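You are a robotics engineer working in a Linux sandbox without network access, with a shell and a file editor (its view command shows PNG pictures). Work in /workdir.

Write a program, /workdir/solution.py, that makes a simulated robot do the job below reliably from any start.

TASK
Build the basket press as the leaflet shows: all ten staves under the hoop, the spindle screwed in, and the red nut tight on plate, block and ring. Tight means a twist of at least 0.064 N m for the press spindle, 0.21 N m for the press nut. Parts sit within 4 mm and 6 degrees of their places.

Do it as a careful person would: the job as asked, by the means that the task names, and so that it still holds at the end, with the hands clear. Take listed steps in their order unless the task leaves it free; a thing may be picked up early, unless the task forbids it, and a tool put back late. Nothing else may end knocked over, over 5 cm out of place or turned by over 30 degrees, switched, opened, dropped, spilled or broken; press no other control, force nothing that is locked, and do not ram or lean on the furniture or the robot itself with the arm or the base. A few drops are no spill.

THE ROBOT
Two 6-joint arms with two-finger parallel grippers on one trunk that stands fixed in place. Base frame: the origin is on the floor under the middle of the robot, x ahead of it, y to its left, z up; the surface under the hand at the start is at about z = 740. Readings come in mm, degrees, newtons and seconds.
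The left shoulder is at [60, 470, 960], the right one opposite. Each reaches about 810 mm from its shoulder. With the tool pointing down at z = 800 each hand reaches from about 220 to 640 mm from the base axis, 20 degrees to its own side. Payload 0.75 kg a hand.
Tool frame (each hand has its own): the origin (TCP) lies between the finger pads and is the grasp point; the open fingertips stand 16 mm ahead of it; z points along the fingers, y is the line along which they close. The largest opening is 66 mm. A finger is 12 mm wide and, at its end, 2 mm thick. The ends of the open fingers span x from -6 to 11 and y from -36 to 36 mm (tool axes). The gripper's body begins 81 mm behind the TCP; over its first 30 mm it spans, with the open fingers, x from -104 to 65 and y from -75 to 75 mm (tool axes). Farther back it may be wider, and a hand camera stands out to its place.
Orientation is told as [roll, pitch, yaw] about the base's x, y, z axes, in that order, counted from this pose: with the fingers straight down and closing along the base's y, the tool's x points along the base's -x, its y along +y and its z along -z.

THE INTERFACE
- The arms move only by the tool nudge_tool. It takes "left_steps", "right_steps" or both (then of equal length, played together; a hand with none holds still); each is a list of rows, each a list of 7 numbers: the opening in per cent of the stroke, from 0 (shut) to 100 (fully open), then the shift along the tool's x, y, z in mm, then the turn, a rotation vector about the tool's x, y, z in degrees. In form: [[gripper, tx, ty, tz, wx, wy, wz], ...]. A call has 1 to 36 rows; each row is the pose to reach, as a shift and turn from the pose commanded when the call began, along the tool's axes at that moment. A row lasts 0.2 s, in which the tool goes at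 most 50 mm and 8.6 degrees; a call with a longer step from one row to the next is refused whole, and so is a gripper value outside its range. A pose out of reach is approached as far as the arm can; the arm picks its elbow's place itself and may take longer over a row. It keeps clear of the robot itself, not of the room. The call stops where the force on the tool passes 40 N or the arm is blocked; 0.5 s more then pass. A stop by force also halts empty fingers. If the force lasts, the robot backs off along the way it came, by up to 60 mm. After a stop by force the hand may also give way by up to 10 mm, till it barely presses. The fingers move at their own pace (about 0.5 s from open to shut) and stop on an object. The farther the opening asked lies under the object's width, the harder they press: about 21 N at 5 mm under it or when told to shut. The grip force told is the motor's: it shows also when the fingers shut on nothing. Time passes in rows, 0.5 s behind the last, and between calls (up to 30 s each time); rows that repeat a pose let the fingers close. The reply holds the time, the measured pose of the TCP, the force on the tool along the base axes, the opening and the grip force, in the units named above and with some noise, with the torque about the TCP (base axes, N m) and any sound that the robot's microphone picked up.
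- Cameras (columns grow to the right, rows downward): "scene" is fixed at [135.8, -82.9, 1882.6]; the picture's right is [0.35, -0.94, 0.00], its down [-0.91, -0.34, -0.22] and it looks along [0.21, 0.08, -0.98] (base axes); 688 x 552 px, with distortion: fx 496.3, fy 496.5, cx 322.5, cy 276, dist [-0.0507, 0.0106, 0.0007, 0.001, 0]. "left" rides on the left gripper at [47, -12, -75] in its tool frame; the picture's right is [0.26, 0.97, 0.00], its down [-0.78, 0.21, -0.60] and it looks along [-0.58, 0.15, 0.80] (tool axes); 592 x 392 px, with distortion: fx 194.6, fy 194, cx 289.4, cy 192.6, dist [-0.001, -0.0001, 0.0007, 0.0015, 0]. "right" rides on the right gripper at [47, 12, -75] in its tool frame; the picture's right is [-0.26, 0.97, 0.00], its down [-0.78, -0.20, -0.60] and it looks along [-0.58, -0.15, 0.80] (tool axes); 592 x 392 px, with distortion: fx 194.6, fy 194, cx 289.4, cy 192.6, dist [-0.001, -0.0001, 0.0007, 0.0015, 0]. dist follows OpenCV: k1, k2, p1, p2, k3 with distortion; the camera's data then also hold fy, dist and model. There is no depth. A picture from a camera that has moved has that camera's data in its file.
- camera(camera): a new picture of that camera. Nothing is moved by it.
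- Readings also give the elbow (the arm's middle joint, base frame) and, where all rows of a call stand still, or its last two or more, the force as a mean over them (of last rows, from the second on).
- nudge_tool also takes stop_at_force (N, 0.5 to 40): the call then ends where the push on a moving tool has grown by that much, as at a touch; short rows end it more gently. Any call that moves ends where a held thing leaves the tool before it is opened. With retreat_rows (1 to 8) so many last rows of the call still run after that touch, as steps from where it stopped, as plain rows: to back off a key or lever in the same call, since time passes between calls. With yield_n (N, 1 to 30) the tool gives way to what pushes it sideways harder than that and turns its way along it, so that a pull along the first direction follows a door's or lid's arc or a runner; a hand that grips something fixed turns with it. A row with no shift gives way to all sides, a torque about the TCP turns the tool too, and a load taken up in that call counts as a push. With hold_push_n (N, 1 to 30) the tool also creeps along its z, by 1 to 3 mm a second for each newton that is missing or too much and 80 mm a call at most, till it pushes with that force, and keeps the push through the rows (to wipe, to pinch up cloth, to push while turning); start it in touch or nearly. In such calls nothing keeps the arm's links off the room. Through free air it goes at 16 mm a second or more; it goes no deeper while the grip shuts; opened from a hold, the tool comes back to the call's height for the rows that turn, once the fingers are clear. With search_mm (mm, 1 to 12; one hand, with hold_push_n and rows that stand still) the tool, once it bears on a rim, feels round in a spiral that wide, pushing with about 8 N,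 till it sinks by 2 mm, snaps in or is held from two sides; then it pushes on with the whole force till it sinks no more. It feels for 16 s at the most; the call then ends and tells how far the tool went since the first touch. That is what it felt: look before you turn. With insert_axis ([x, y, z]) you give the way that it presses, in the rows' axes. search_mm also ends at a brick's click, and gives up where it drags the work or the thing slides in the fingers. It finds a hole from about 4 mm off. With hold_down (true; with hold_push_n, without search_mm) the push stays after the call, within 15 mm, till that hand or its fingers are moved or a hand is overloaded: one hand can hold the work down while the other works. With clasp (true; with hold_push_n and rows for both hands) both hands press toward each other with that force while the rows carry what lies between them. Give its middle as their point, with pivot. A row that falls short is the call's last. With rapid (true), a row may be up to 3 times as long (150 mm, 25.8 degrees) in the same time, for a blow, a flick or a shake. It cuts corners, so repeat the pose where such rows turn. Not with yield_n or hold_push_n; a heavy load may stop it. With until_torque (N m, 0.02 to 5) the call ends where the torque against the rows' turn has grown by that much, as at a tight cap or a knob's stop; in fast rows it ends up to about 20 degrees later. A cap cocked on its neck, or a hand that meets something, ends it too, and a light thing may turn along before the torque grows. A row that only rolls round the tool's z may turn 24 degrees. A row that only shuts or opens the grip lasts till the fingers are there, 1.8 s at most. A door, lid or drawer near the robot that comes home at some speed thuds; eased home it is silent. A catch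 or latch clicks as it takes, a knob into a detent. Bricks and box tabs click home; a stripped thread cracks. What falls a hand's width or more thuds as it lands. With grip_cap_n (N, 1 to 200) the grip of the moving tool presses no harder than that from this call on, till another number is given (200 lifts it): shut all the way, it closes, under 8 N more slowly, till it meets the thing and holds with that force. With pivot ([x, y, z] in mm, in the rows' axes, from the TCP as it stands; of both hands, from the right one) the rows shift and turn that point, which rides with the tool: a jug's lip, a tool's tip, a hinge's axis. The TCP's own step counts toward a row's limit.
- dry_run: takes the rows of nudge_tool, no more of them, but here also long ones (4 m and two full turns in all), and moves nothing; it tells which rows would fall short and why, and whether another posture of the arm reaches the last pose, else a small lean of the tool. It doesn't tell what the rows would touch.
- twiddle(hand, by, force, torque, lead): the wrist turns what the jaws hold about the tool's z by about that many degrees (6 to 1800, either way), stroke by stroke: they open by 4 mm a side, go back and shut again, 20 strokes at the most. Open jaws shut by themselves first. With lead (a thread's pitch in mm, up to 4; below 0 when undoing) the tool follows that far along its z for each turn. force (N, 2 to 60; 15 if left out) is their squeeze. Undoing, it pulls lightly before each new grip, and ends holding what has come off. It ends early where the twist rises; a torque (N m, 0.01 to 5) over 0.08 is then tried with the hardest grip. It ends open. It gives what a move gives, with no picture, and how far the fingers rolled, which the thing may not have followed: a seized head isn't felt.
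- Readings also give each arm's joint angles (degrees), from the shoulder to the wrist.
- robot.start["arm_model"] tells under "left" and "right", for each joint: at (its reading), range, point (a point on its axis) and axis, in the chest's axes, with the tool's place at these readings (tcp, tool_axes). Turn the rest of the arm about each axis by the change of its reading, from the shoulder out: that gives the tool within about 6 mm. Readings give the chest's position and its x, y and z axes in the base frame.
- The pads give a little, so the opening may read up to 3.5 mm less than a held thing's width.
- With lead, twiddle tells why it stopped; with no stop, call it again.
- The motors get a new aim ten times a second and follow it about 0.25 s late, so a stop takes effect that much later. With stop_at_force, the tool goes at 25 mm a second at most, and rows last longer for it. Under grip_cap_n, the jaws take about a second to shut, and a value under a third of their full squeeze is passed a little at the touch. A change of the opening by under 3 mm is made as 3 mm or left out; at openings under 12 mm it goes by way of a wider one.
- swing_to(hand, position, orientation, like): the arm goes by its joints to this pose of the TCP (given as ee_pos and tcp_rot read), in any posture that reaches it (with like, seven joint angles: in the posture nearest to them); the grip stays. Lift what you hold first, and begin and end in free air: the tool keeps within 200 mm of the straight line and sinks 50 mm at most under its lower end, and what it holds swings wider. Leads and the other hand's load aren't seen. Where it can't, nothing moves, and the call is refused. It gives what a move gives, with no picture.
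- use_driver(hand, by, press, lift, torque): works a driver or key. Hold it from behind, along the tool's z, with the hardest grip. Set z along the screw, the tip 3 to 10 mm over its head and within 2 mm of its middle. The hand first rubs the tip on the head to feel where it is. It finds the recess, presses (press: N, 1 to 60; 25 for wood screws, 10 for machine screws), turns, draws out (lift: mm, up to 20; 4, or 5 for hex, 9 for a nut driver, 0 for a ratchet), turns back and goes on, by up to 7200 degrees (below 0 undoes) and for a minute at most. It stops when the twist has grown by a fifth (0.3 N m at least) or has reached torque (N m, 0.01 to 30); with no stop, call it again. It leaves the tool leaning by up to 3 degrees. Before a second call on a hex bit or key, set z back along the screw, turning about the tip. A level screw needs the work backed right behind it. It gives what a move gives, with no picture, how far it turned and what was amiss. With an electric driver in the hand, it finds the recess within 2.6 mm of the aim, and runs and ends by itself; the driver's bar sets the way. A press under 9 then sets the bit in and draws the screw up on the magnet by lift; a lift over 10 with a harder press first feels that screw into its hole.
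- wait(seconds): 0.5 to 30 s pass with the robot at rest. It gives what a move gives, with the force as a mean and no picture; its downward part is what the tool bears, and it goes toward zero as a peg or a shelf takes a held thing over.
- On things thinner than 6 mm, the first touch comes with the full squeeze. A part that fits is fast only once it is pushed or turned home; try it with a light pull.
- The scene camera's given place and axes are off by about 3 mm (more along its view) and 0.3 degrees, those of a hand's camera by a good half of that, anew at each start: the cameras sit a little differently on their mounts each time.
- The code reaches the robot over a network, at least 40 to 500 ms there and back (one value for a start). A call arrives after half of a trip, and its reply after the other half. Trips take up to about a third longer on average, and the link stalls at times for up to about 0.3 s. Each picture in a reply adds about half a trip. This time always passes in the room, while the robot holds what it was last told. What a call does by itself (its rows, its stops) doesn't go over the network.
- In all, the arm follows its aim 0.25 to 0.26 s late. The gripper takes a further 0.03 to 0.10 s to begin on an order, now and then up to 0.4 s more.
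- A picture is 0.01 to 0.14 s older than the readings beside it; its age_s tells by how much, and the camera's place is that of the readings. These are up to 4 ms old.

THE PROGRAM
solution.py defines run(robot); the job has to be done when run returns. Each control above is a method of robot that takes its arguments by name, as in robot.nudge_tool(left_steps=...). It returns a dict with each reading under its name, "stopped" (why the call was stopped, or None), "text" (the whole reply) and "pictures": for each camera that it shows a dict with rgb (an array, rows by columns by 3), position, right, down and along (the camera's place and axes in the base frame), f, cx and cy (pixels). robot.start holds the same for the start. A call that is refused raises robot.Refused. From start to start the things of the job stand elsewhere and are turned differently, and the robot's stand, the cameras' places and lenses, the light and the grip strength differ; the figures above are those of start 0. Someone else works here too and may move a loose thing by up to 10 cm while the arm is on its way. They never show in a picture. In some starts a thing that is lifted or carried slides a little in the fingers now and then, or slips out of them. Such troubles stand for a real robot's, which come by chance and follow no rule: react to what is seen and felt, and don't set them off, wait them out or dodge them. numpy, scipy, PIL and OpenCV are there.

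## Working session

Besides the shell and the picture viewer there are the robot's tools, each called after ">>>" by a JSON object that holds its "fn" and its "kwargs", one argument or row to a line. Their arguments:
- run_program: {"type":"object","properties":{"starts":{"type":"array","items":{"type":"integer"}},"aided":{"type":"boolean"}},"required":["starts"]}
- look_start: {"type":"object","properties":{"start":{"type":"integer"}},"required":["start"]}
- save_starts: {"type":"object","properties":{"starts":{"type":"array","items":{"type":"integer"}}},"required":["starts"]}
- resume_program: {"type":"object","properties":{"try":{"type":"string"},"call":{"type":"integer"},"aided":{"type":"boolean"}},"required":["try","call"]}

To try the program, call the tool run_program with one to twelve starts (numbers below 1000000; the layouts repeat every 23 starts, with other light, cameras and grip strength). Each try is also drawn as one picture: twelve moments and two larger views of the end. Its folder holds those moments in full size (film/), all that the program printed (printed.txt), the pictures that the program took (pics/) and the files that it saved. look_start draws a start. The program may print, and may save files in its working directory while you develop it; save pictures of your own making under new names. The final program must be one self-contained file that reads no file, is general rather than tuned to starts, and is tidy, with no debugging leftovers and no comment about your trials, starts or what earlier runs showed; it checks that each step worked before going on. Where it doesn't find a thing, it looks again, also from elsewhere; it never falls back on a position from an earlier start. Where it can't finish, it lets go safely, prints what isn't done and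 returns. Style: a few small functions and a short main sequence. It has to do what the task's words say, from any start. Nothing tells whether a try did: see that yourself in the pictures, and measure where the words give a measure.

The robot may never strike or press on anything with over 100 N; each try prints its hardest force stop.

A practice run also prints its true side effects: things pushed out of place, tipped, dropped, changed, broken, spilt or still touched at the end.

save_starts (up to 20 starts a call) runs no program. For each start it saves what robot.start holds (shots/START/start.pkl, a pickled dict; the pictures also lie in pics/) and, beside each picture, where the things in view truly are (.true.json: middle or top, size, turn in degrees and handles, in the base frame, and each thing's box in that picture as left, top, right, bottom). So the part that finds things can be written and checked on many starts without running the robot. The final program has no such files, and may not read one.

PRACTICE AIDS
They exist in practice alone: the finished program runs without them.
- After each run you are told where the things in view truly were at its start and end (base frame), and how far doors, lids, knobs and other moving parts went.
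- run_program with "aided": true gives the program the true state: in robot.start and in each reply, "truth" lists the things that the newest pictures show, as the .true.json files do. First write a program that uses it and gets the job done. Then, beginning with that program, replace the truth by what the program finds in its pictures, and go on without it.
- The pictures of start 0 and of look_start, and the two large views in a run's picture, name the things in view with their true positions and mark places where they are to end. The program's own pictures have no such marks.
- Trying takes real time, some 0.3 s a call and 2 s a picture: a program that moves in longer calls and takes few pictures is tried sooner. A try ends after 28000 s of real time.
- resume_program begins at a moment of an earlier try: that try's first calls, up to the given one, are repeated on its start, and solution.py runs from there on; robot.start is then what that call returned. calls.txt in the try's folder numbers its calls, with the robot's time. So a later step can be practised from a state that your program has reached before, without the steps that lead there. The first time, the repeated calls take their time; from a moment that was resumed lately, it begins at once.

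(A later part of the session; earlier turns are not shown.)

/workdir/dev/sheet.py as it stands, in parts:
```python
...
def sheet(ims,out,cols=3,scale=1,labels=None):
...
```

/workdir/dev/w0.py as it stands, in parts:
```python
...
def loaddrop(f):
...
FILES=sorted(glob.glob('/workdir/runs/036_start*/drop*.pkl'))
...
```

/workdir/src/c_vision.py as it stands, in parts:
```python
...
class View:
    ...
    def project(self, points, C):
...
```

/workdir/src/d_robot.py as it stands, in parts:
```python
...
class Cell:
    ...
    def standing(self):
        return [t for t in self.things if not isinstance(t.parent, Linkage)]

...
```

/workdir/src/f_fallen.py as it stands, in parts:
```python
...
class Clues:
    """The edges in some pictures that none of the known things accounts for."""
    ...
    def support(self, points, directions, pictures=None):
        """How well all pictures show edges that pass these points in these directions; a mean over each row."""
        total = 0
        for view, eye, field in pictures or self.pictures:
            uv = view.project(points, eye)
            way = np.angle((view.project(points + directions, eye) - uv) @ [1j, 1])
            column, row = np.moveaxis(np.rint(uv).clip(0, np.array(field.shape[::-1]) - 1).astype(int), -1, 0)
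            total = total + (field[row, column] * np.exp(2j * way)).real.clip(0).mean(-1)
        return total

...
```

```bash
cd /workdir && cat src/g_handle.py
```

```text
# ---------------------------------------------------------------- picking and placing

SEEN = .45                        # the share of a thing's edges that proves it to be there
RIM = circle_points(12, 0, 6)
OFFER = Seat(None, flat(380, 0, 840), {radians(a): 0 for a in (-90, -75, 75, 90)}, 0, (0,))      # held out in the air
OFFSETS = [(0, 0), (0, 0), (1.5, 0), (-.8, 1.3), (-.8, -1.3)]


def shows(views, things):
    """How many pieces of the things' edges lie in these pictures."""
    return sum(len(view.edgelets(things)[0]) for view in views) if things else 0


def sight(cell, eyes, anchor, without=None):
    """New pictures, fitted to the anchor and its parts, and to all else if little of that shows.

    Returns them and the share of the edges found.
    """
    views, loose = [cell.view(eye) for eye in eyes], [eye.link for eye in eyes]
    kit = [t for t in cell.kit(anchor) if t is not without] if anchor else []
    others, count = [t for t in cell.landmarks() if t not in kit and t is not without], shows(views, kit)
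    if count < 60 + 40 * (kit[:1] != [cell.the('base')]) and shows(views, others) > 30:
        refit(views, others, loose)
    if not kit or anchor.kind == 'base' and count < 25:
        return views, 1
    return views, refit(views, kit, loose + [anchor] * (anchor.kind != 'base'))


def watch(cell, arm, eyes, anchor=None):
    """Finds out anew how the held part lies in the fingers and over the anchor."""
    thing, (views, share) = arm.held, sight(cell, eyes, anchor)
    if share < SEEN:
        raise Trouble(f'the place for the {thing.kind} is not where it was')
    if thing.kind != 'spindle':                   # it is too shiny for the near camera to tell its distance
        share = refit(views[:1], [thing], [thing])
        if share < SEEN:
            thing.loosen(10)
            share = refit(views[:1], [thing], [])
        if share < SEEN - .1:
            raise Trouble(f'the {thing.kind} has shifted in the fingers')
    if views[1:]:
        thing.loosen(1 if thing.kind != 'spindle' else .3)
        refit(views[1:], [thing], [thing] * (thing.kind == 'spindle'))


def turned(A, B):
    return norm(rotvec(A[:3, :3].T @ B[:3, :3]))


def reach_for(cell, arm, thing, tool, opening):
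    """Sets the open fingers at the pose tool in the thing's frame, looking on the way that it is still there."""
    if not cell.other(arm).held:
        park(cell, cell.other(arm))
    leave(cell, arm)
    arm.grip(opening)
    back, space = approach(cell, arm, thing.pose() @ tool, 45), Space(cell, arm)
    postures = {length: arm.link.solve(shifted(thing.pose() @ tool, length * back)) for length in range(8, 45, 4)}
    back *= next((length for length, q in postures.items() if q is not None and space.gap(q, opening) > 6.5), 45)
    for look in range(3):
        if sight(cell, [arm], thing.parent if isinstance(thing.parent, Thing) else thing)[1] < SEEN:
            raise Trouble(f'the {thing.kind} is not where it was')
        if not look or turned(arm.link.pose(), thing.pose() @ tool) > radians(2.5) and look < 2:
            arm.line(shifted(thing.pose() @ tool, back))
        else:
            break
    for share in (1, .5, 0):
        arm.settle(np.zeros(3), (thing.pose() @ tool)[:3, 3] + share * back, 1.3 if share else .8)


def close_on(arm, grip, name):
    arm.grip(0)
    if abs(arm.width - grip.width + 1) > 3.5:
        raise Trouble(f'the fingers missed the {name}')


def pick(cell, arm, grip, thing, angle):
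    """Takes the thing from where it stands, or from the other hand."""
    other, support, tool = cell.other(arm), thing.parent, flat(0, 0, 0, angle) @ grip.tool
    reach_for(cell, arm, thing, tool, grip.spread)
    miss = inv(arm.link.pose()) @ thing.pose() @ tool
    close_on(arm, grip, thing.kind)
    say('  gripped', arm.width, 'miss', miss[:3, 3], np.degrees(rotvec(miss[:3, :3])))  #dbg
    squared = twist([miss[0, 3], 0, miss[2, 3], 0, rotvec(miss[:3, :3])[1], 0])
    thing.put(squared @ inv(grip.tool), IN_HAND, arm.link, pose(p=(3, 0, 8)))
    arm.held = thing
    if other.held:
        other.held = None
        other.grip(grip.spread + 10)
        park(cell, other)
    elif support and support.kind != 'base':
        support.loosen(.3)
    arm.settle(np.zeros(3), arm.link.pose()[:3, 3] + (thing.depth + 10) * UP, 3)
    thing.depth = 0
    leave(cell, arm)
    refit([cell.view(arm)], [thing], [thing])
    say('  in hand', err(thing.local() @ grip.tool, np.eye(4)), truth(cell, thing))  #dbg


def align(cell, arm, seat, angle, offset, eyes):
    """Brings the held part square over the seat, its foot a little above the mouth."""
    thing = arm.held
    for look in range(5):
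        if not look or turned(thing.pose(), seat.pose(0, angle)) > radians(2) and look < 3:
            arm.line(seat.pose(seat.mouth + 7, angle) @ inv(thing.local()))
        watch(cell, arm, eyes, seat.parent)
        goal = tf(seat.pose(seat.mouth + 5), (*offset, 0))
        miss = norm((goal - thing.pose()[:3, 3]) * [1, 1, .3])
        say('  align', err(thing.pose(), seat.pose(seat.mouth + 5, angle)), truth(cell, thing))  #dbg
        arm.settle(thing.local()[:3, 3], goal)
        if miss < 2.5 and (look > 1 or turned(thing.pose(), seat.pose(0, angle)) < radians(2)):
            return


def descend(arm, goal, mouth):
    """Lowers the held part's foot to the goal, or till it bears on something. Returns the way asked for in vain."""
    foot, owed, sunk = arm.held.local()[:3, 3], 0., 0.
    at = tf(arm.link.pose(), foot)
    while owed < (9 if sunk < 2 else 20) and at[2] > goal[2] + .5:
        step = min(at[2] - goal[2] + 1, 5 if at[2] > mouth - 12 else 12)
        across = (goal - at)[:2] * (at[2] > mouth + 1.5 and owed < 2)
        arm.slide(at, np.r_[across, -step])
        before, at = at, tf(arm.link.pose(), foot)
        sunk = before[2] - at[2]
        owed = max(owed * (sunk < .6 * step) + step - sunk, 0)
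        say('  down', at - goal, '%.1f' % owed, arm.force)  #dbg
    return owed


def wiggle(arm, seat, angle, drop):
    """Rocks a part that sticks on its way in. Returns the way asked for in vain, downward."""
    hand, aim = inv(arm.held.local()), max(seat.height(arm.held) - 10, drop - 2)
    arm.trace([seat.pose(aim, angle + radians(a)) @ hand for a in (0, 1.5, 3, 1, -1, -3, -1, 1, 2, 0, 0)])
    say('  wiggled', err(arm.held.pose(), seat.pose(0, angle)), arm.force)  #dbg
    return max(seat.height(arm.held) - aim, 0)


def push_in(cell, arm, seat, angle, drop, offset, eyes):
    """Works the held part down for as long as it goes. Returns whether it is far enough in to be let go."""
    thing = arm.held
    for _ in range(8):
        owed = descend(arm, tf(seat.pose(drop), (*offset, -2 * (drop == 0))), seat.pose(seat.mouth)[2, 3])
        height = seat.height(thing)
        if height > drop + 4:
            owed = wiggle(arm, seat, angle, drop)
        if not drop + 4 < seat.height(thing) < height - 5:
            break
    arm.link.loosen(3)
    watch(cell, arm, eyes, seat.parent)
    height = seat.height(thing)
    say('  height %.1f owed %.1f' % (height, owed), truth(cell, thing))  #dbg
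    arm.shift(.7 * owed * UP)
    return height < max(drop + 3.5, min(seat.mouth - (5.5 if any(offset) else 8), drop + 25))


def start_thread(cell, arm, seat, angle, drop, offset, eyes):
    """Turns the held part into its thread. Returns whether it then holds against a pull."""
    hand = inv(arm.held.local())
    descend(arm, tf(seat.pose(drop), (*offset, -2)), seat.pose(seat.mouth)[2, 3])
    arm.trace([seat.pose(-5, a) @ hand for a in np.linspace(angle, angle - seat.sweep, 10)[1:]])
    at = arm.link.pose()[:3, 3]
    arm.slide(at, 22 * UP)
    risen = arm.link.pose()[2, 3] - at[2]
    say('  pulled', arm.link.pose()[:3, 3] - at, arm.force, truth(arm.cell, arm.held))  #dbg
    if risen < 10:
        arm.shift(.7 * (risen - 22) * UP)
    return risen < 10


def lower(cell, arm, seat, angle, drop, eyes):
    """Lets the held part down into the seat, trying beside the first place if it won't go in."""
    thing = arm.held
    for offset in OFFSETS:
        align(cell, arm, seat, angle, offset, eyes)
        if (start_thread if seat.sweep else push_in)(cell, arm, seat, angle, drop, offset, eyes):
            return
        arm.slide(thing.pose()[:3, 3], max(seat.mouth + 7 - seat.height(thing), 0) * UP)
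        thing.loosen(1)
    raise Trouble(f'the {thing.kind} does not go into its place')


def confirm(cell, thing, seat, angle, eyes):
    """Makes sure in new pictures that the thing is down on the seat."""
    there, play = seat.local @ flat(0, 0, 0, angle), IN_SEAT[thing.kind]
    thing.put(there, np.add(play, (0, 0, 6, 0, 0, 10 * (thing.kind == 'nut'))) if seat.parent else ON_TABLE, seat.parent)
    views = sight(cell, eyes, seat.parent, thing)[0]
    share = refit(views, [thing], [] if seat.parent else [thing])
    say('  placed', err(thing.pose(), seat.pose(0, angle)), truth(cell, thing))  #dbg
    if share < SEEN or seat.height(thing) > 4.5:
        raise Trouble(f'the {thing.kind} is not in its place')
    if seat.parent:
        found = inv(there) @ thing.local()
        thing.put(there @ flat(*found[:2, 3], 0, heading(found[:, 0])), play, seat.parent)


def best_end(cell, arm, grip, seat):
    """The best way to bring the part to the seat, as it lies in the fingers now."""
    grip = grip._replace(tool=inv(arm.held.local()))
    return roomiest(Space(cell, arm, loaded=False), grip, rated(arm, gives(seat, grip)), np.inf)


def show(cell, arm, grip):
    """Holds the part out in the open for the other hand's camera, which sees how it leans."""
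    end = best_end(cell, arm, grip, OFFER._replace(angles=evenly(24)))
    if end.poses:
        travel(cell, arm, arm.link.solve(end.poses[0]))
        arm.held.loosen(2)
        watch(cell, arm, [arm] + post(cell, cell.other(arm), [arm.held]))
        say('  shown', err(arm.held.local() @ grip.tool, np.eye(4)), truth(cell, arm.held))  #dbg
        park(cell, cell.other(arm))


def place(cell, arm, grip, seat, planned=None):
    """Puts the held part on the seat, lets go, and checks that it stands there."""
    thing, other, eyes = arm.held, cell.other(arm), [arm]
    if thing.kind == 'spindle':
        show(cell, arm, grip)
    planned = best_end(cell, arm, grip, seat).choice or planned
    if planned is None:
        raise Trouble(f'no room to put the {thing.kind} down')
    angle, drop = planned

    def tool(height, turn=0.):
        return seat.pose(height, angle - turn) @ inv(thing.local())

    approach(cell, arm, tool(seat.mouth + HOVER), 12)
    views = sight(cell, eyes, seat.parent)[0]
    refit(views, [thing], [thing] * (thing.kind != 'spindle'))
    if thing.kind != 'stave' or not views[0].in_sight(tf(seat.pose(seat.mouth), RIM), views[0].eye(), []).all():
        arm.line(tool(seat.mouth + HOVER))
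        postures = [arm.link.solve(T) for T in (tool(drop), tool(drop, seat.sweep), tool(drop + 50, seat.sweep))]
        eyes += post(cell, other, [thing, seat.parent or thing], [arm.q] + [q for q in postures if q is not None])
    lower(cell, arm, seat, angle, drop, eyes)
    if thing.kind == 'hoop':
        arm.settle(thing.local()[:3, 3], seat.pose(seat.height(thing))[:3, 3])
    arm.grip(grip.spread)
    arm.held, thing.depth = None, seat.mouth
    thing.put(seat.local @ flat(0, 0, 0, angle - seat.sweep), IN_SEAT[thing.kind], seat.parent)
    leave(cell, arm)
    for neighbour in cell.fitted:
        neighbour.loosen(1 if thing.kind == 'hoop' else .3)
    confirm(cell, thing, seat, angle - seat.sweep, eyes)


# ---------------------------------------------------------------- getting a part to its seat

class Ghost(namedtuple('Ghost', 'kind depth T')):
    """A part as it would stand somewhere."""

    def pose(self):
        return self.T


def pocket(cell, k):
    return Seat(cell.the('base'), POCKETS[k], evenly(2), 18, (0, 5, 9))


def stopovers(cell, kind):
    """Free places where a part can stand for a while."""
    if kind == 'spindle':
        return [Seat(cell.the('holder'), flat(0, 0, 6), evenly(24), 34, (0, 8))]
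    if kind == 'stave':
        feet = np.array([thing.pose()[:3, 3] for thing in cell.standing()])
        seats = [Seat(cell.the('rack'), S, evenly(2), 18, (0, 5, 9)) for S in SLOTS]
        seats += [pocket(cell, k) for k in range(5 if len(cell.fitted) < 5 else 10)]
        return [seat for seat in seats if norm(feet - seat.pose()[:3, 3], axis=1).min() > 15]
    spots = [flat(x, y, TABLE) for y in (0, 70, -70, 140, -140, 250, -250) for x in (360, 300, 420)]
    return [Seat(None, T, evenly(24), 0, (1,)) for T in spots
            if all(t.body.distance(tf(inv(t.pose()) @ T, BODIES[kind].cloud), 30) > 25 for t in cell.standing())]


def next_move(cell, things, seat, grips):
    """A plan for one of the things, and where it ends: on the seat or, if that is too awkward, half way."""
    kind, arms = things[0].kind, [arm for arm in cell.arms if not arm.held]
    plan, end = choose(cell, things, seat, grips, arms), seat
    ideal = choose(cell, [], seat, grips, arms) if plan.cost > 12 else plan
    least = plan.cost - 10
    if len(arms) == 2 and ideal.cost < least:
        if kind == 'spindle':
            first = choose(cell, things, OFFER, PASSING_GRIPS, [cell.other(ideal.arm)])
            return (first, OFFER) if first.cost < least else (plan, seat)
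        for stop in islice(stopovers(cell, kind), 12):
            second = choose(cell, [Ghost(kind, stop.mouth, stop.pose())], seat, grips, arms)
            first = choose(cell, things, stop, grips, arms) if second.cost < least else second
            if max(first.cost, second.cost) < least:
                plan, end, least = first, stop, max(first.cost, second.cost) - 2
    return plan, end


def put_away(cell, arm):
    """Sets down what the hand holds in a free place."""
    thing = arm.held
    grip = Grip(inv(thing.local()), arm.width, min(arm.width + 10, OPEN), 0)
    for seat in stopovers(cell, thing.kind):
        with suppress(Trouble):
            if arm.held and arm.width > 4:
                place(cell, arm, grip, seat)


def recover(cell, thing):
    """After a mishap: frees the hands and makes sure where the thing is."""
    for arm in cell.arms:
        if arm.held:
            put_away(cell, arm)
        if arm.held:
            arm.held.put(flat(*arm.held.pose()[:2, 3], TABLE), ON_TABLE)
            arm.held = None
        if arm.opening == 0:
            arm.grip(arm.width + 10)
        leave(cell, arm)
    support = thing.parent or thing
    if refit(inspect(cell, [thing, support]), cell.kit(support), [support]) < SEEN + .1:
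        survey(cell, [support])


def install(cell, kind, seat):
    """Brings a part of that kind onto the seat."""
    things, grips = [t for t in cell.things if t.kind == kind and t not in cell.fitted], GRIPS[kind]
    for _ in range(8):
        plan, end = next_move(cell, things, seat, grips)
        if plan.arm is None:
            raise Trouble(f'neither hand can bring the {kind} to its place')
        say('plan', kind, describe(plan), 'to', 'seat' if end is seat else end.pose()[:3, 3], now(cell))  #dbg
        thing = plan.take.choice[0]
        try:
            pick(cell, plan.arm, plan.grip, *plan.take.choice)
            things = [thing]
            if end is OFFER:
                travel(cell, plan.arm, plan.arm.link.solve(plan.give.poses[0]))
            else:
                place(cell, plan.arm, plan.grip, end, plan.give.choice)
            if end is seat:
                return cell.fitted.append(thing)
        except Trouble as trouble:
            print(f'Trying again: {trouble}.')
            say('TROUBLE', trouble, now(cell))  #dbg
            grips = [grip for grip in grips if grip is not plan.grip]
            with suppress(Trouble):
                recover(cell, thing)
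    raise Trouble(f'the {kind} is not in its place')
```

```bash
cd /workdir && cat src/h_screw.py src/i_main.py; cat dev/w0.py dev/w1.py dev/x_drop.py dev/lib.py dev/build.py
```

```text
# ---------------------------------------------------------------- screwing

PITCH = 2.
SPINDLE_TWIST = .064                                  # N m
NUT_PUSH = 10.                                        # N on a wing, which makes .38 N m
SPINDLE_HOME, NUT_HOME = FLOOR - 10, FLOOR + 120      # heights of their feet over the table when tight
CRANK, WING = 38., 17.5                               # where a finger pushes on a wing: radius and height
FIRST, LAST = radians(275), radians(45)               # bearings between which a stroke on the nut runs


def axle_seat(cell, height, mouth=0, drops=(0,), sweep=0):
    return Seat(cell.the('base'), flat(0, 0, FLOOR + height), evenly(24), mouth, drops, radians(sweep))


def height_of(cell, thing):
    return (inv(cell.the('base').pose()) @ thing.pose())[2, 3]


def widest_stroke(cell, spindle):
    """Hand, grip and directions of the fingers (falling) for the longest stroke on the spindle."""
    best = (-np.inf,)
    for arm in cell.arms:
        space, ahead = Space(cell, arm, [REST[cell.other(arm).side]]), heading(spindle.pose()[:3, 3] - SHOULDER[arm.side])
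        for grip in GRIPS['spindle']:
            run = []
            for angle in ahead + radians(np.arange(90, -91, -5)):
                q = arm.link.solve(flat(*spindle.pose()[:3, 3], angle) @ grip.tool)
                run = run[-20:] + [angle] if strain(q) < 12 and space.gap(q, grip.spread, 6) > 5 else []
                if len(run) - grip.cost / 2 > best[0] and (
                        not run or space.way_out(flat(*spindle.pose()[:3, 3], run[len(run) // 2]) @ grip.tool, grip.spread, 45) is not None):
                    best = len(run) - grip.cost / 2, arm, grip, run
    if len(best[3]) < 7:
        raise Trouble('neither hand can turn the spindle')
    return best[1:]


def screw_spindle(cell, spindle):
    """Turns the spindle stroke by stroke till it is down and the jaws slip on it."""
    arm, grip, angles = widest_stroke(cell, spindle)
    say('strokes', arm.side, len(angles) * 5 - 5, describe(Plan(0, arm, grip, None, None)), now(cell))  #dbg
    base, middle, top = cell.the('base'), angles[len(angles) // 2], height_of(cell, spindle)
    angles, turns, twists = np.linspace(angles[0], angles[-1], len(angles) // 3 + 1), 0., []

    def tool(angle):
        return flat(*tf(base.pose(), (0, 0, max(top - PITCH * turns, SPINDLE_HOME))), angle) @ grip.tool

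    def direction():
        return middle + (heading((arm.link.pose() @ inv(grip.tool))[:, 0]) - middle + pi) % (2 * pi) - pi

    reach_for(cell, arm, spindle, inv(spindle.pose()) @ tool(middle), grip.spread)
    while turns < 4 or turns < 6.2 and min(twists[-2:]) < np.median(twists) + SPINDLE_TWIST:
        arm.trace([tool(angle) for angle in angles[::-1] if angle > direction()] or [tool(angles[0])])
        arm.settle(np.zeros(3), tool(angles[0])[:3, 3], 2.5)
        close_on(arm, grip, 'spindle')
        first = direction()
        arm.trace([tool(angle) for angle in angles[1:]])
        turns += (first - direction()) / (2 * pi)
        twists.append(arm.torque[2])
        say('  stroke %.2f' % turns, arm.width, arm.force, arm.torque, truth(cell, spindle))  #dbg
        arm.grip(grip.spread)
    arm.trace([tool(angle) for angle in angles[::-1] if angle < middle] + [tool(middle)])
    leave(cell, arm)
    confirm(cell, spindle, axle_seat(cell, SPINDLE_HOME - FLOOR), 0, [arm])


class Crank(namedtuple('Crank', 'arm ahead tilt')):
    """A way to push the nut's wings round with shut fingers. Bearings count from the direction ahead."""

    def tool(self, nut, bearing, lift=0.):
        azimuth = self.ahead + np.interp(bearing, (LAST, FIRST), radians([-22, 28]))
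        at = nut.pose()[:3, 3] + rot(2, self.ahead + bearing) @ (CRANK, 0, lift)
        return pose(p=at) @ pinch(azimuth, self.tilt + self.tilt / 8 * cos(bearing), 0, WING)

    def bearing(self, nut):
        """Where the fingers cross the height of the wings."""
        tool = self.arm.link.pose()
        at = tf(tool @ inv(pinch(heading(tool[:, 2]), np.arccos(-tool[2, 2]), 0, WING)), np.zeros(3))
        return (heading(at - nut.pose()[:3, 3]) - self.ahead) % (2 * pi)


def best_crank(cell, nut):
    best, least = None, np.inf
    for arm in cell.arms:
        space = Space(cell, arm, [REST[cell.other(arm).side]], [nut])
        for turn, tilt in product(range(-30, 31, 10), range(15, 66, 5)):
            crank = Crank(arm, heading(nut.pose()[:3, 3] - SHOULDER[arm.side]) + radians(turn), radians(tilt))
            postures = [arm.link.solve(crank.tool(nut, b, lift)) for b in np.linspace(LAST, FIRST, 9) for lift in (-12, 42)]
            cost = max(map(strain, postures)) + ((tilt - 25) / 8) ** 2
            if cost < least and min(space.gap(q, 0, 5) for q in postures[::2]) > 3:
                best, least = crank, cost
    if best is None:
        raise Trouble('neither hand can turn the nut')
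    return best


def push_wing(crank, nut, bearings, drag):
    """Pushes on step by step, and straight ahead where the nut holds the fingers back. Returns whether it is tight.

    drag gathers, by bearing, the push that the joints' friction feigns while the nut turns freely.
    """
    arm, push = crank.arm, 0
    try:
        for bearing in bearings:
            arm.trace([crank.tool(nut, bearing + radians(a)) for a in (7.5, 0)])
            for _ in range(12):
                at = crank.bearing(nut)
                onward = -rot(2, crank.ahead + at)[:, 1]
                if at < bearing + radians(10):
                    drag[bearing] = min(drag.get(bearing, np.inf), -arm.force @ onward)
                    break
                push = max(push, -arm.force @ onward - np.interp(at, *zip(*sorted(drag.items()))))
                say('  push %.0f lag %.0f %.1f net %.1f' % (np.degrees(bearing), np.degrees(at - bearing), -arm.force @ onward, push), truth(arm.cell, nut))  #dbg
                if push > NUT_PUSH:
                    return True
                if at < bearing + radians(20):
                    break
                arm.shift(7 * onward)
    except Trouble:
        if push < .75 * NUT_PUSH:
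            raise
        return True
    return False


def screw_nut(cell, nut):
    """Pushes the nut's wings round, half a turn a stroke, till it is tight."""
    crank, base = best_crank(cell, nut), cell.the('base')
    arm, steps, drag = crank.arm, np.arange(LAST, FIRST, radians(15))[::-1], {0: 7., 2 * pi: 7.}
    say('crank', arm.side, np.degrees(crank[1:]), now(cell))  #dbg
    park(cell, cell.other(arm))
    leave(cell, arm)
    arm.grip(0)
    approach(cell, arm, crank.tool(nut, LAST, 42), 6)
    arm.line(crank.tool(nut, LAST, 42))
    for _ in range(24):
        if refit(sight(cell, [arm], base, nut)[0], [nut], []) < SEEN:
            raise Trouble('the nut is not where it was')
        entry = FIRST - (FIRST - radians(40) + crank.ahead - heading(nut.pose()[:, 0])) % pi
        height, bearings = height_of(cell, nut) - NUT_HOME, steps[steps < entry - .05]
        say('  entry %.0f height %.1f' % (np.degrees(entry), height), truth(cell, nut))  #dbg
        arm.trace([crank.tool(nut, b, 42) for b in np.linspace(LAST, entry, 9)] + [crank.tool(nut, entry, h) for h in (28, 14, 0)])
        if height > 3.5:
            arm.trace([crank.tool(nut, b) for b in bearings[:-1]])
        tight = push_wing(crank, nut, bearings[-1:] if height > 3.5 else bearings, drag)
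        finger = crank.bearing(nut)
        arm.trace([crank.tool(nut, min(finger + .25, FIRST), h) for h in (0, 14, 28, 42)])
        yaw = crank.ahead + finger - radians(18) - heading(base.pose()[:, 0])
        nut.put(flat(0, 0, NUT_HOME + max(height - PITCH / 2, 0), yaw), (.3, .3, 1, .2, .2, 12), base)
        if tight:
            break
    if not tight:
        raise Trouble('the nut is not tight')
    confirm(cell, nut, axle_seat(cell, NUT_HOME - FLOOR), yaw, [arm])
# ---------------------------------------------------------------- the job

def set_staves(cell, pockets):
    """Fills these pockets in the order that leaves most room for the last ones."""
    staves = [t for t in cell.things if t.kind == 'stave' and t not in cell.fitted]
    order, left = [], list(pockets)
    left = [k for k in left if all(norm(t.local()[:3, 3] - POCKETS[k][:3, 3]) > 9 for t in cell.fitted)]  #dbg

    def cost_as_last(k):
        fences = cell.fences
        cell.fences = fences + [(BODIES['stave'], pocket(cell, j).pose()) for j in left if j != k]
        costs = [choose(cell, [], pocket(cell, k), GRIPS['stave'], [arm]).cost + 12 * far[arm] for arm in cell.arms]
        cell.fences = fences
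        return min(costs)

    far = {arm: choose(cell, staves, None, GRIPS['stave'], [arm]).cost > 20 for arm in cell.arms}
    while left:
        order.insert(0, min(left, key=cost_as_last))
        left.remove(order[0])
    for k in order:
        say('POCKET', k, mark(cell))  #dbg
        install(cell, 'stave', pocket(cell, k))


def hoop_seat(cell):
    return Seat(cell.the('base'), flat(0, 0, FLOOR + 85, radians(-72)), evenly(10), 15, (2, 5, 8))


def centre_hoop(cell):
    """The staves have play in their pockets; shifts the hoop to the middle if they lean."""
    hoop = cell.the('hoop')
    for _ in range(3):
        if norm(hoop.local()[:2, 3]) < 2.6:
            return
        _, arm, grip, take, _ = choose(cell, [hoop], None, GRIPS['hoop'], cell.arms)
        if arm is None:
            break
        reach_for(cell, arm, hoop, flat(0, 0, 0, take.choice[1]) @ grip.tool, grip.spread)
        close_on(arm, grip, 'hoop')
        arm.settle(np.zeros(3), arm.link.pose()[:3, 3] + hoop_seat(cell).pose()[:3, 3] - hoop.pose()[:3, 3])
        arm.grip(grip.spread)
        leave(cell, arm)
        for thing in cell.fitted:
            thing.loosen(1)
        confirm(cell, hoop, hoop_seat(cell), 0, [arm] + post(cell, cell.other(arm), [hoop]))
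    if norm(hoop.local()[:2, 3]) > 4:
        print('The hoop may sit too far off the middle.')


STEPS = {
    'finding the parts': find_parts,
    'the first five staves': lambda cell: set_staves(cell, range(5)),
    'the other five staves': lambda cell: set_staves(cell, range(5, 10)),
    'the hoop': lambda cell: install(cell, 'hoop', hoop_seat(cell)),
    'centring the hoop': centre_hoop,
    'starting the spindle': lambda cell: install(cell, 'spindle', axle_seat(cell, -1, 1, (0,), 70)),
    'screwing the spindle in': lambda cell: screw_spindle(cell, cell.the('spindle')),
    'the plate': lambda cell: install(cell, 'plate', axle_seat(cell, 0, 136, (3, 12, 20, 28, 36))),
    'the block': lambda cell: install(cell, 'block', axle_seat(cell, 88, 48, (3, 10, 18))),
    'the ring': lambda cell: install(cell, 'ring', axle_seat(cell, 110, 26, (3, 8))),
    'starting the nut': lambda cell: install(cell, 'nut', axle_seat(cell, 132.5, 3.5, (0,), 45)),
    'tightening the nut': lambda cell: screw_nut(cell, cell.the('nut')),
}


def stand_down(cell):
    for arm in cell.arms:
        leave(cell, arm)
    for arm in cell.arms:
        park(cell, arm)


def run(robot):
    cell, undone = Cell(robot), list(STEPS)
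    cell, undone = resumed(cell, undone)  #dbg
    try:
        while undone:
            say('STEP', undone[0], mark(cell, undone))  #dbg
            STEPS[undone[0]](cell)
            undone.pop(0)
    except Trouble as trouble:
        print(f'Stopped: {trouble}.')
    stand_down(cell)
    print('Not done: ' + ', '.join(undone) if undone else 'The press is built.')
import lib
from lib import *
def loaddrop(f):
    m=sys.modules['prog']=types.ModuleType('prog');m.__dict__.update({k:v for k,v in vars(lib).items() if isinstance(v,type)})
    cell,views,thing,target,true,mode=pickle.load(open(f,'rb'))
    for v in views: v.image=cv2.GaussianBlur(v.picture['rgb'].astype(np.float32),(0,0),.6)
    base=[np.array(t['centre']) for t in true if 'oak' in t['name']]
    known=np.array([tf(t.pose(),t.body.middle) for t in cell.things if t.kind=='stave' and t.pose()[0,3]<2000])
    d=np.array([min(((k-b) for k in known),key=norm) for b in base]);off=np.median(d[norm(d,axis=1)<22],axis=0)
    lost=[(np.array(t['centre'])+off,t['yaw'],t['tilt']) for t in true if 'oak' in t['name'] and (norm(known-off-t['centre'],axis=1).min()>14 or t['tilt']>8)]
    return cell,views,thing,target,lost,mode
FILES=sorted(glob.glob('/workdir/runs/036_start*/drop*.pkl'))
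if __name__=='__main__':
    ims=[]
    for f in FILES[3::4][:4]:
        cell,views,thing,target,lost,mode=loaddrop(f)
        for v in views[:5]:
            c=v.project(target,v.eye());s=90 if v is views[0] else 130;h,w=v.image.shape[:2]
            x0,y0=int(np.clip(c[0]-s,0,w-2*s)),int(np.clip(c[1]-s,0,h-2*s))
            ims.append(cv2.resize(v.picture['rgb'][y0:y0+2*s,x0:x0+2*s],(330,330),interpolation=cv2.INTER_CUBIC))
        print(f[-30:],len(views),[(c.round().tolist(),y,t) for c,y,t in lost])
    sheet(ims,'/workdir/view/a.png',5)
from w0 import *
k,n=map(int,sys.argv[1:3]);lib.say=lambda *a:None
for f in FILES[k::n]:
    cell,views,thing,target,lost,mode=loaddrop(f);t0=time.time();out=[];b=cell.belief;x,P=b.x,b.P
    for v in views[1:]: v.fit(cell.landmarks(),commit=False)
    for T in islice(toppled(cell,thing,views),4):
        b.x,b.P=x,P;c=tf(T,thing.body.middle);thing.put(T,(2,2,4,2,2,8),None,pose(T[:3,:3],c));s=fit_all(views,[thing]);c2=tf(thing.pose(),thing.body.middle)
        d=min([norm(c2-l[0]) for l in lost] or [99]);out.append('%s%.2f/%.2f/%.0f'%('*'*int(d<6),thing.merit,s,d));thing.put(NOWHERE,ON_TABLE)
    print(f[-15:-4].replace('/drop0',':'),mode,len(views),'lost',[(int(norm((l[0]-target)[:2])),l[2]) for l in lost],' '.join(out),'%.0fs'%(time.time()-t0),flush=True)
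def drops(cell):
    rng = np.random.default_rng(int(abs(cell.the('rack').pose()[:2, 3].sum()) * 1000))
    for mode in rng.permutation(['rim', 'rim', 'air', 'base']):
        staves = [t for t in cell.things if t.kind == 'stave' and t.parent is cell.the('rack')]
        try:
            plan = choose(cell, [staves[i] for i in rng.permutation(len(staves))[:3]], None, GRIPS['stave'], cell.arms)
            if plan.arm is None:
                continue
            arm, thing = plan.arm, plan.take.choice[0]
            origin = thing.pose()
            try:
                pick(cell, arm, plan.grip, *plan.take.choice)
                T = shifted(origin, np.r_[rng.normal(size=2) * 6, 30]) if mode == 'rim' else None
                if T is None:
                    at = cell.the('base').pose()[:3, 3] + np.r_[rng.normal(size=2) * 35, 85] if mode == 'base' else np.array([rng.uniform(380, 520), origin[1, 3] + rng.uniform(-150, 0), rng.uniform(860, 900)])
                    T = pose(origin[:3, :3], at)
                    flip = min((np.eye(4), flat(0, 0, 0, pi)), key=lambda F: turned(T @ F, thing.pose()))
                    travel(cell, arm, arm.link.solve(T @ flip @ inv(thing.local())))
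                else:
                    arm.line(pose(thing.pose()[:3, :3], T[:3, 3]) @ inv(thing.local()))
            except (Trouble, TypeError) as trouble:
                say('TROUBLE', trouble)
            target = np.r_[thing.pose()[:2, 3], TABLE + 30]
            arm.grip(arm.width + 20)
            arm.held = None
            thing.put(NOWHERE, ON_TABLE)
            arm.slide(arm.link.pose()[:3, 3], 40 * UP)
            arm.line(shifted(arm.link.pose(), 40 * UP))
            cell.fences.append(UNSEEN)
            try:
                views = look_around(cell, target)
            finally:
                cell.fences.pop()
            robot, cell.robot = cell.robot, None
            register()
            for v in views:
                v.image = None
            pickle.dump((cell, views, thing, target, robot.truth, str(mode)), open('drop%04d.pkl' % robot.n, 'wb'))
            cell.robot = robot
            say('DROPPED', mode, target, len(views), [(t['centre'], t['yaw'], t['tilt']) for t in robot.truth if 'oak' in t['name'] and (t['tilt'] > 5 or abs(t['centre'][2] - 800) > 2)])
        except Trouble as trouble:
            say('TROUBLE', trouble)


STEPS = {'finding the parts': find_parts, 'drops': drops}
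import glob,sys,pickle,json
for f in sorted(glob.glob('/workdir/src/*.py')): exec(compile(open(f).read(),f,'exec'),globals())
exec(compile(open('/workdir/dev/tail.py').read(),'/workdir/dev/tail.py','exec'),globals())
np.set_printoptions(suppress=True,linewidth=200,precision=2)
from sheet import sheet
def paint(rgb,polys,scale=3,box=None,gamma=.7,dots=None):
    im=((rgb/255.)**gamma*255).astype(np.uint8);x0,y0,x1,y1=box or (0,0,im.shape[1],im.shape[0])
    im=cv2.resize(im[y0:y1,x0:x1],None,fx=scale,fy=scale,interpolation=cv2.INTER_CUBIC)
    f=lambda uv:(((np.clip(uv,-3000,3000)-[x0,y0]+.5)*scale-.5)*16).astype(np.int32)
    for c,ls in polys:
        for uv in ls: cv2.polylines(im,[f(uv)],False,c,1,cv2.LINE_AA,4)
    for c,ps in dots or []:
        for p in f(np.array(ps).reshape(-1,2)): cv2.circle(im,(int(p[0]),int(p[1])),14,c,-1,cv2.LINE_AA,4)
    return im
"build.py [final | RUN CALL] ; env EXTRA=file appended"
import glob,sys,re,os
def source(final=False,resume=None):
    s='\n\n'.join(open(f).read() for f in sorted(glob.glob('/workdir/src/*.py')))
    if final: return ''.join(l for l in s.splitlines(True) if not l.rstrip().endswith('#dbg'))
    s+=open('/workdir/dev/tail.py').read().replace('RESUME = None','RESUME = %r'%(resume,))
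    return s+('\n\n'+open(os.environ['EXTRA']).read() if os.environ.get('EXTRA') else '')
if __name__=='__main__':
    a=sys.argv[1:]
    s=source(a==['final'],(a[0],int(a[1])) if len(a)==2 else None);compile(s,'solution.py','exec')
    open('/workdir/solution.py','w').write(s);print(len(s.splitlines()),'lines')
```

```bash
cd /workdir && export OMP_NUM_THREADS=1 OPENBLAS_NUM_THREADS=1 && cat dev/ed.py && sed -i 's/np.exp(2j \* way)).real.clip(0).mean(-1)/np.exp(-2j * way)).real.clip(0).mean(-1)/' src/f_fallen.py && (python3 dev/w1.py 0 2 > /tmp/w1a.txt 2>&1 & python3 dev/w1.py 1 2 > /tmp/w1b.txt 2>&1; wait; cat /tmp/w1a.txt /tmp/w1b.txt)
```

```text
import re
def sub(f,a,b):
    p='/workdir/src/'+f;s=open(p).read();assert s.count(a)==1,(f,a,s.count(a));open(p,'w').write(s.replace(a,b))
def cut(f,start,end,new):
    p='/workdir/src/'+f;s=open(p).read();i=s.index(start);j=s.index(end,i) if end else len(s);open(p,'w').write(s[:i]+new+s[j:])
47:075 rim 4 lost [(98, 91), (6, 0)] 2.14/0.44/108 2.12/0.41/109 2.11/0.49/109 2.10/0.49/216 10s
47:141 rim 4 lost [(4, 0), (197, 0), (123, 92), (78, 0)] 2.32/0.27/780 2.20/0.27/815 2.19/0.27/782 2.04/0.22/721 10s
50:126 rim 7 lost [(91, 90), (193, 90)] *3.79/0.75/4 *3.73/0.66/6 3.71/0.67/6 3.42/0.42/78 17s
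50:196 rim 4 lost [(61, 107), (100, 95), (166, 90), (277, 90)] *2.54/0.77/5 2.40/0.49/77 2.39/0.71/7 2.37/0.65/6 8s
54:106 rim 4 lost [(86, 90), (60, 97)] *2.53/0.77/1 *2.50/0.76/2 2.49/0.72/6 2.45/0.67/12 8s
57:091 rim 4 lost [(62, 91), (92, 0)] 2.03/0.47/22 1.93/0.35/220 1.89/0.45/214 1.88/0.45/213 8s
60:074 rim 4 lost [(2, 1)] 2.17/0.56/251 2.16/0.58/258 2.12/0.53/249 2.09/0.57/245 7s
60:144 air 6 lost [(155, 0), (82, 90), (227, 90)] 2.96/0.56/230 2.93/0.39/145 2.89/0.38/154 2.89/0.33/145 12s
64:084 air 6 lost [(68, 90)] 3.50/0.40/457 3.46/0.45/419 3.45/0.49/426 3.43/0.41/459 13s
64:152 base 4 lost [(2, 0), (196, 90), (93, 6)] 2.35/0.47/191 2.27/0.44/190 2.26/0.47/198 2.24/0.42/189 7s
47:112 air 7 lost [(0, 0), (318, 91), (241, 0)] *3.57/0.71/2 3.18/0.37/127 3.17/0.34/65 3.10/0.36/72 19s
50:087 air 7 lost [(117, 90)] 3.30/0.47/154 3.27/0.40/151 3.09/0.48/68 3.07/0.46/147 17s
50:164 base 7 lost [(70, 95), (124, 90), (226, 90)] *3.88/0.74/5 *3.86/0.77/5 *3.85/0.72/5 *3.84/0.77/5 18s
54:077 rim 5 lost [(84, 90)] 2.83/0.61/21 2.82/0.51/28 2.79/0.60/11 2.75/0.51/35 10s
54:156 base 7 lost [(180, 90), (44, 90), (126, 0), (191, 97)] 3.58/0.59/155 3.57/0.53/152 3.55/0.61/148 3.54/0.49/150 23s
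57:127 rim 7 lost [(232, 91), (0, 0), (140, 0)] 3.20/0.40/282 3.18/0.53/287 3.18/0.45/221 3.17/0.43/270 19s
60:109 rim 7 lost [(188, 0), (32, 90)] 3.52/0.39/366 3.49/0.28/355 3.29/0.38/204 3.27/0.35/209 16s
60:173 base 4 lost [(78, 0), (131, 90), (29, 21), (65, 9), (115, 90)] 1.95/0.58/778 1.92/0.49/207 1.91/0.64/775 1.91/0.64/775 8s
64:120 rim 4 lost [(137, 90), (6, 6)] 2.19/0.48/310 2.16/0.53/305 2.16/0.39/324 2.16/0.58/236 8s
64:193 rim 7 lost [(191, 0), (82, 90), (39, 90), (150, 6)] 3.66/0.39/349 3.64/0.44/342 3.61/0.49/351 3.53/0.37/358 17s
```

```bash
cd /workdir && export OMP_NUM_THREADS=1 OPENBLAS_NUM_THREADS=1 && cat > dev/w2.py <<'E'
from w0 import *
k=int(sys.argv[1]);cell,views,thing,target,lost,mode=loaddrop(FILES[k]);print(FILES[k],lost,target)
clues=Clues(views,[t for t in cell.standing() if t is not thing]);ims=[]
for v,eye,f in clues.pictures[:4]:
    c=v.project(target,eye);s=100 if v is views[0] else 150;h,w=v.image.shape[:2]
    x0,y0=int(np.clip(c[0]-s,0,w-2*s)),int(np.clip(c[1]-s,0,h-2*s))
    a=cv2.resize(v.picture['rgb'][y0:y0+2*s,x0:x0+2*s],(450,450),interpolation=cv2.INTER_CUBIC)
    for l in lost:
        p=(v.project(l[0],eye)-[x0,y0])*450/(2*s);cv2.circle(a,(int(p[0]),int(p[1])),2,(255,0,0),-1)
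    g=f[y0:y0+2*s,x0:x0+2*s];hsv=np.dstack([(np.angle(g)%(2*pi))*90/pi,np.full(g.shape,255),abs(g)*255]).astype(np.uint8)
    ims+=[a,cv2.resize(cv2.cvtColor(hsv,cv2.COLOR_HSV2RGB),(450,450),interpolation=cv2.INTER_NEAREST)]
sheet(ims,'/workdir/view/a.png',4)
E
python3 dev/w2.py 3
```

```text
/workdir/runs/036_start50/drop0087.pkl [(array([412.02,  68.19, 753.78]), 1.0, 90)] [417.75 185.85 770.  ]
```

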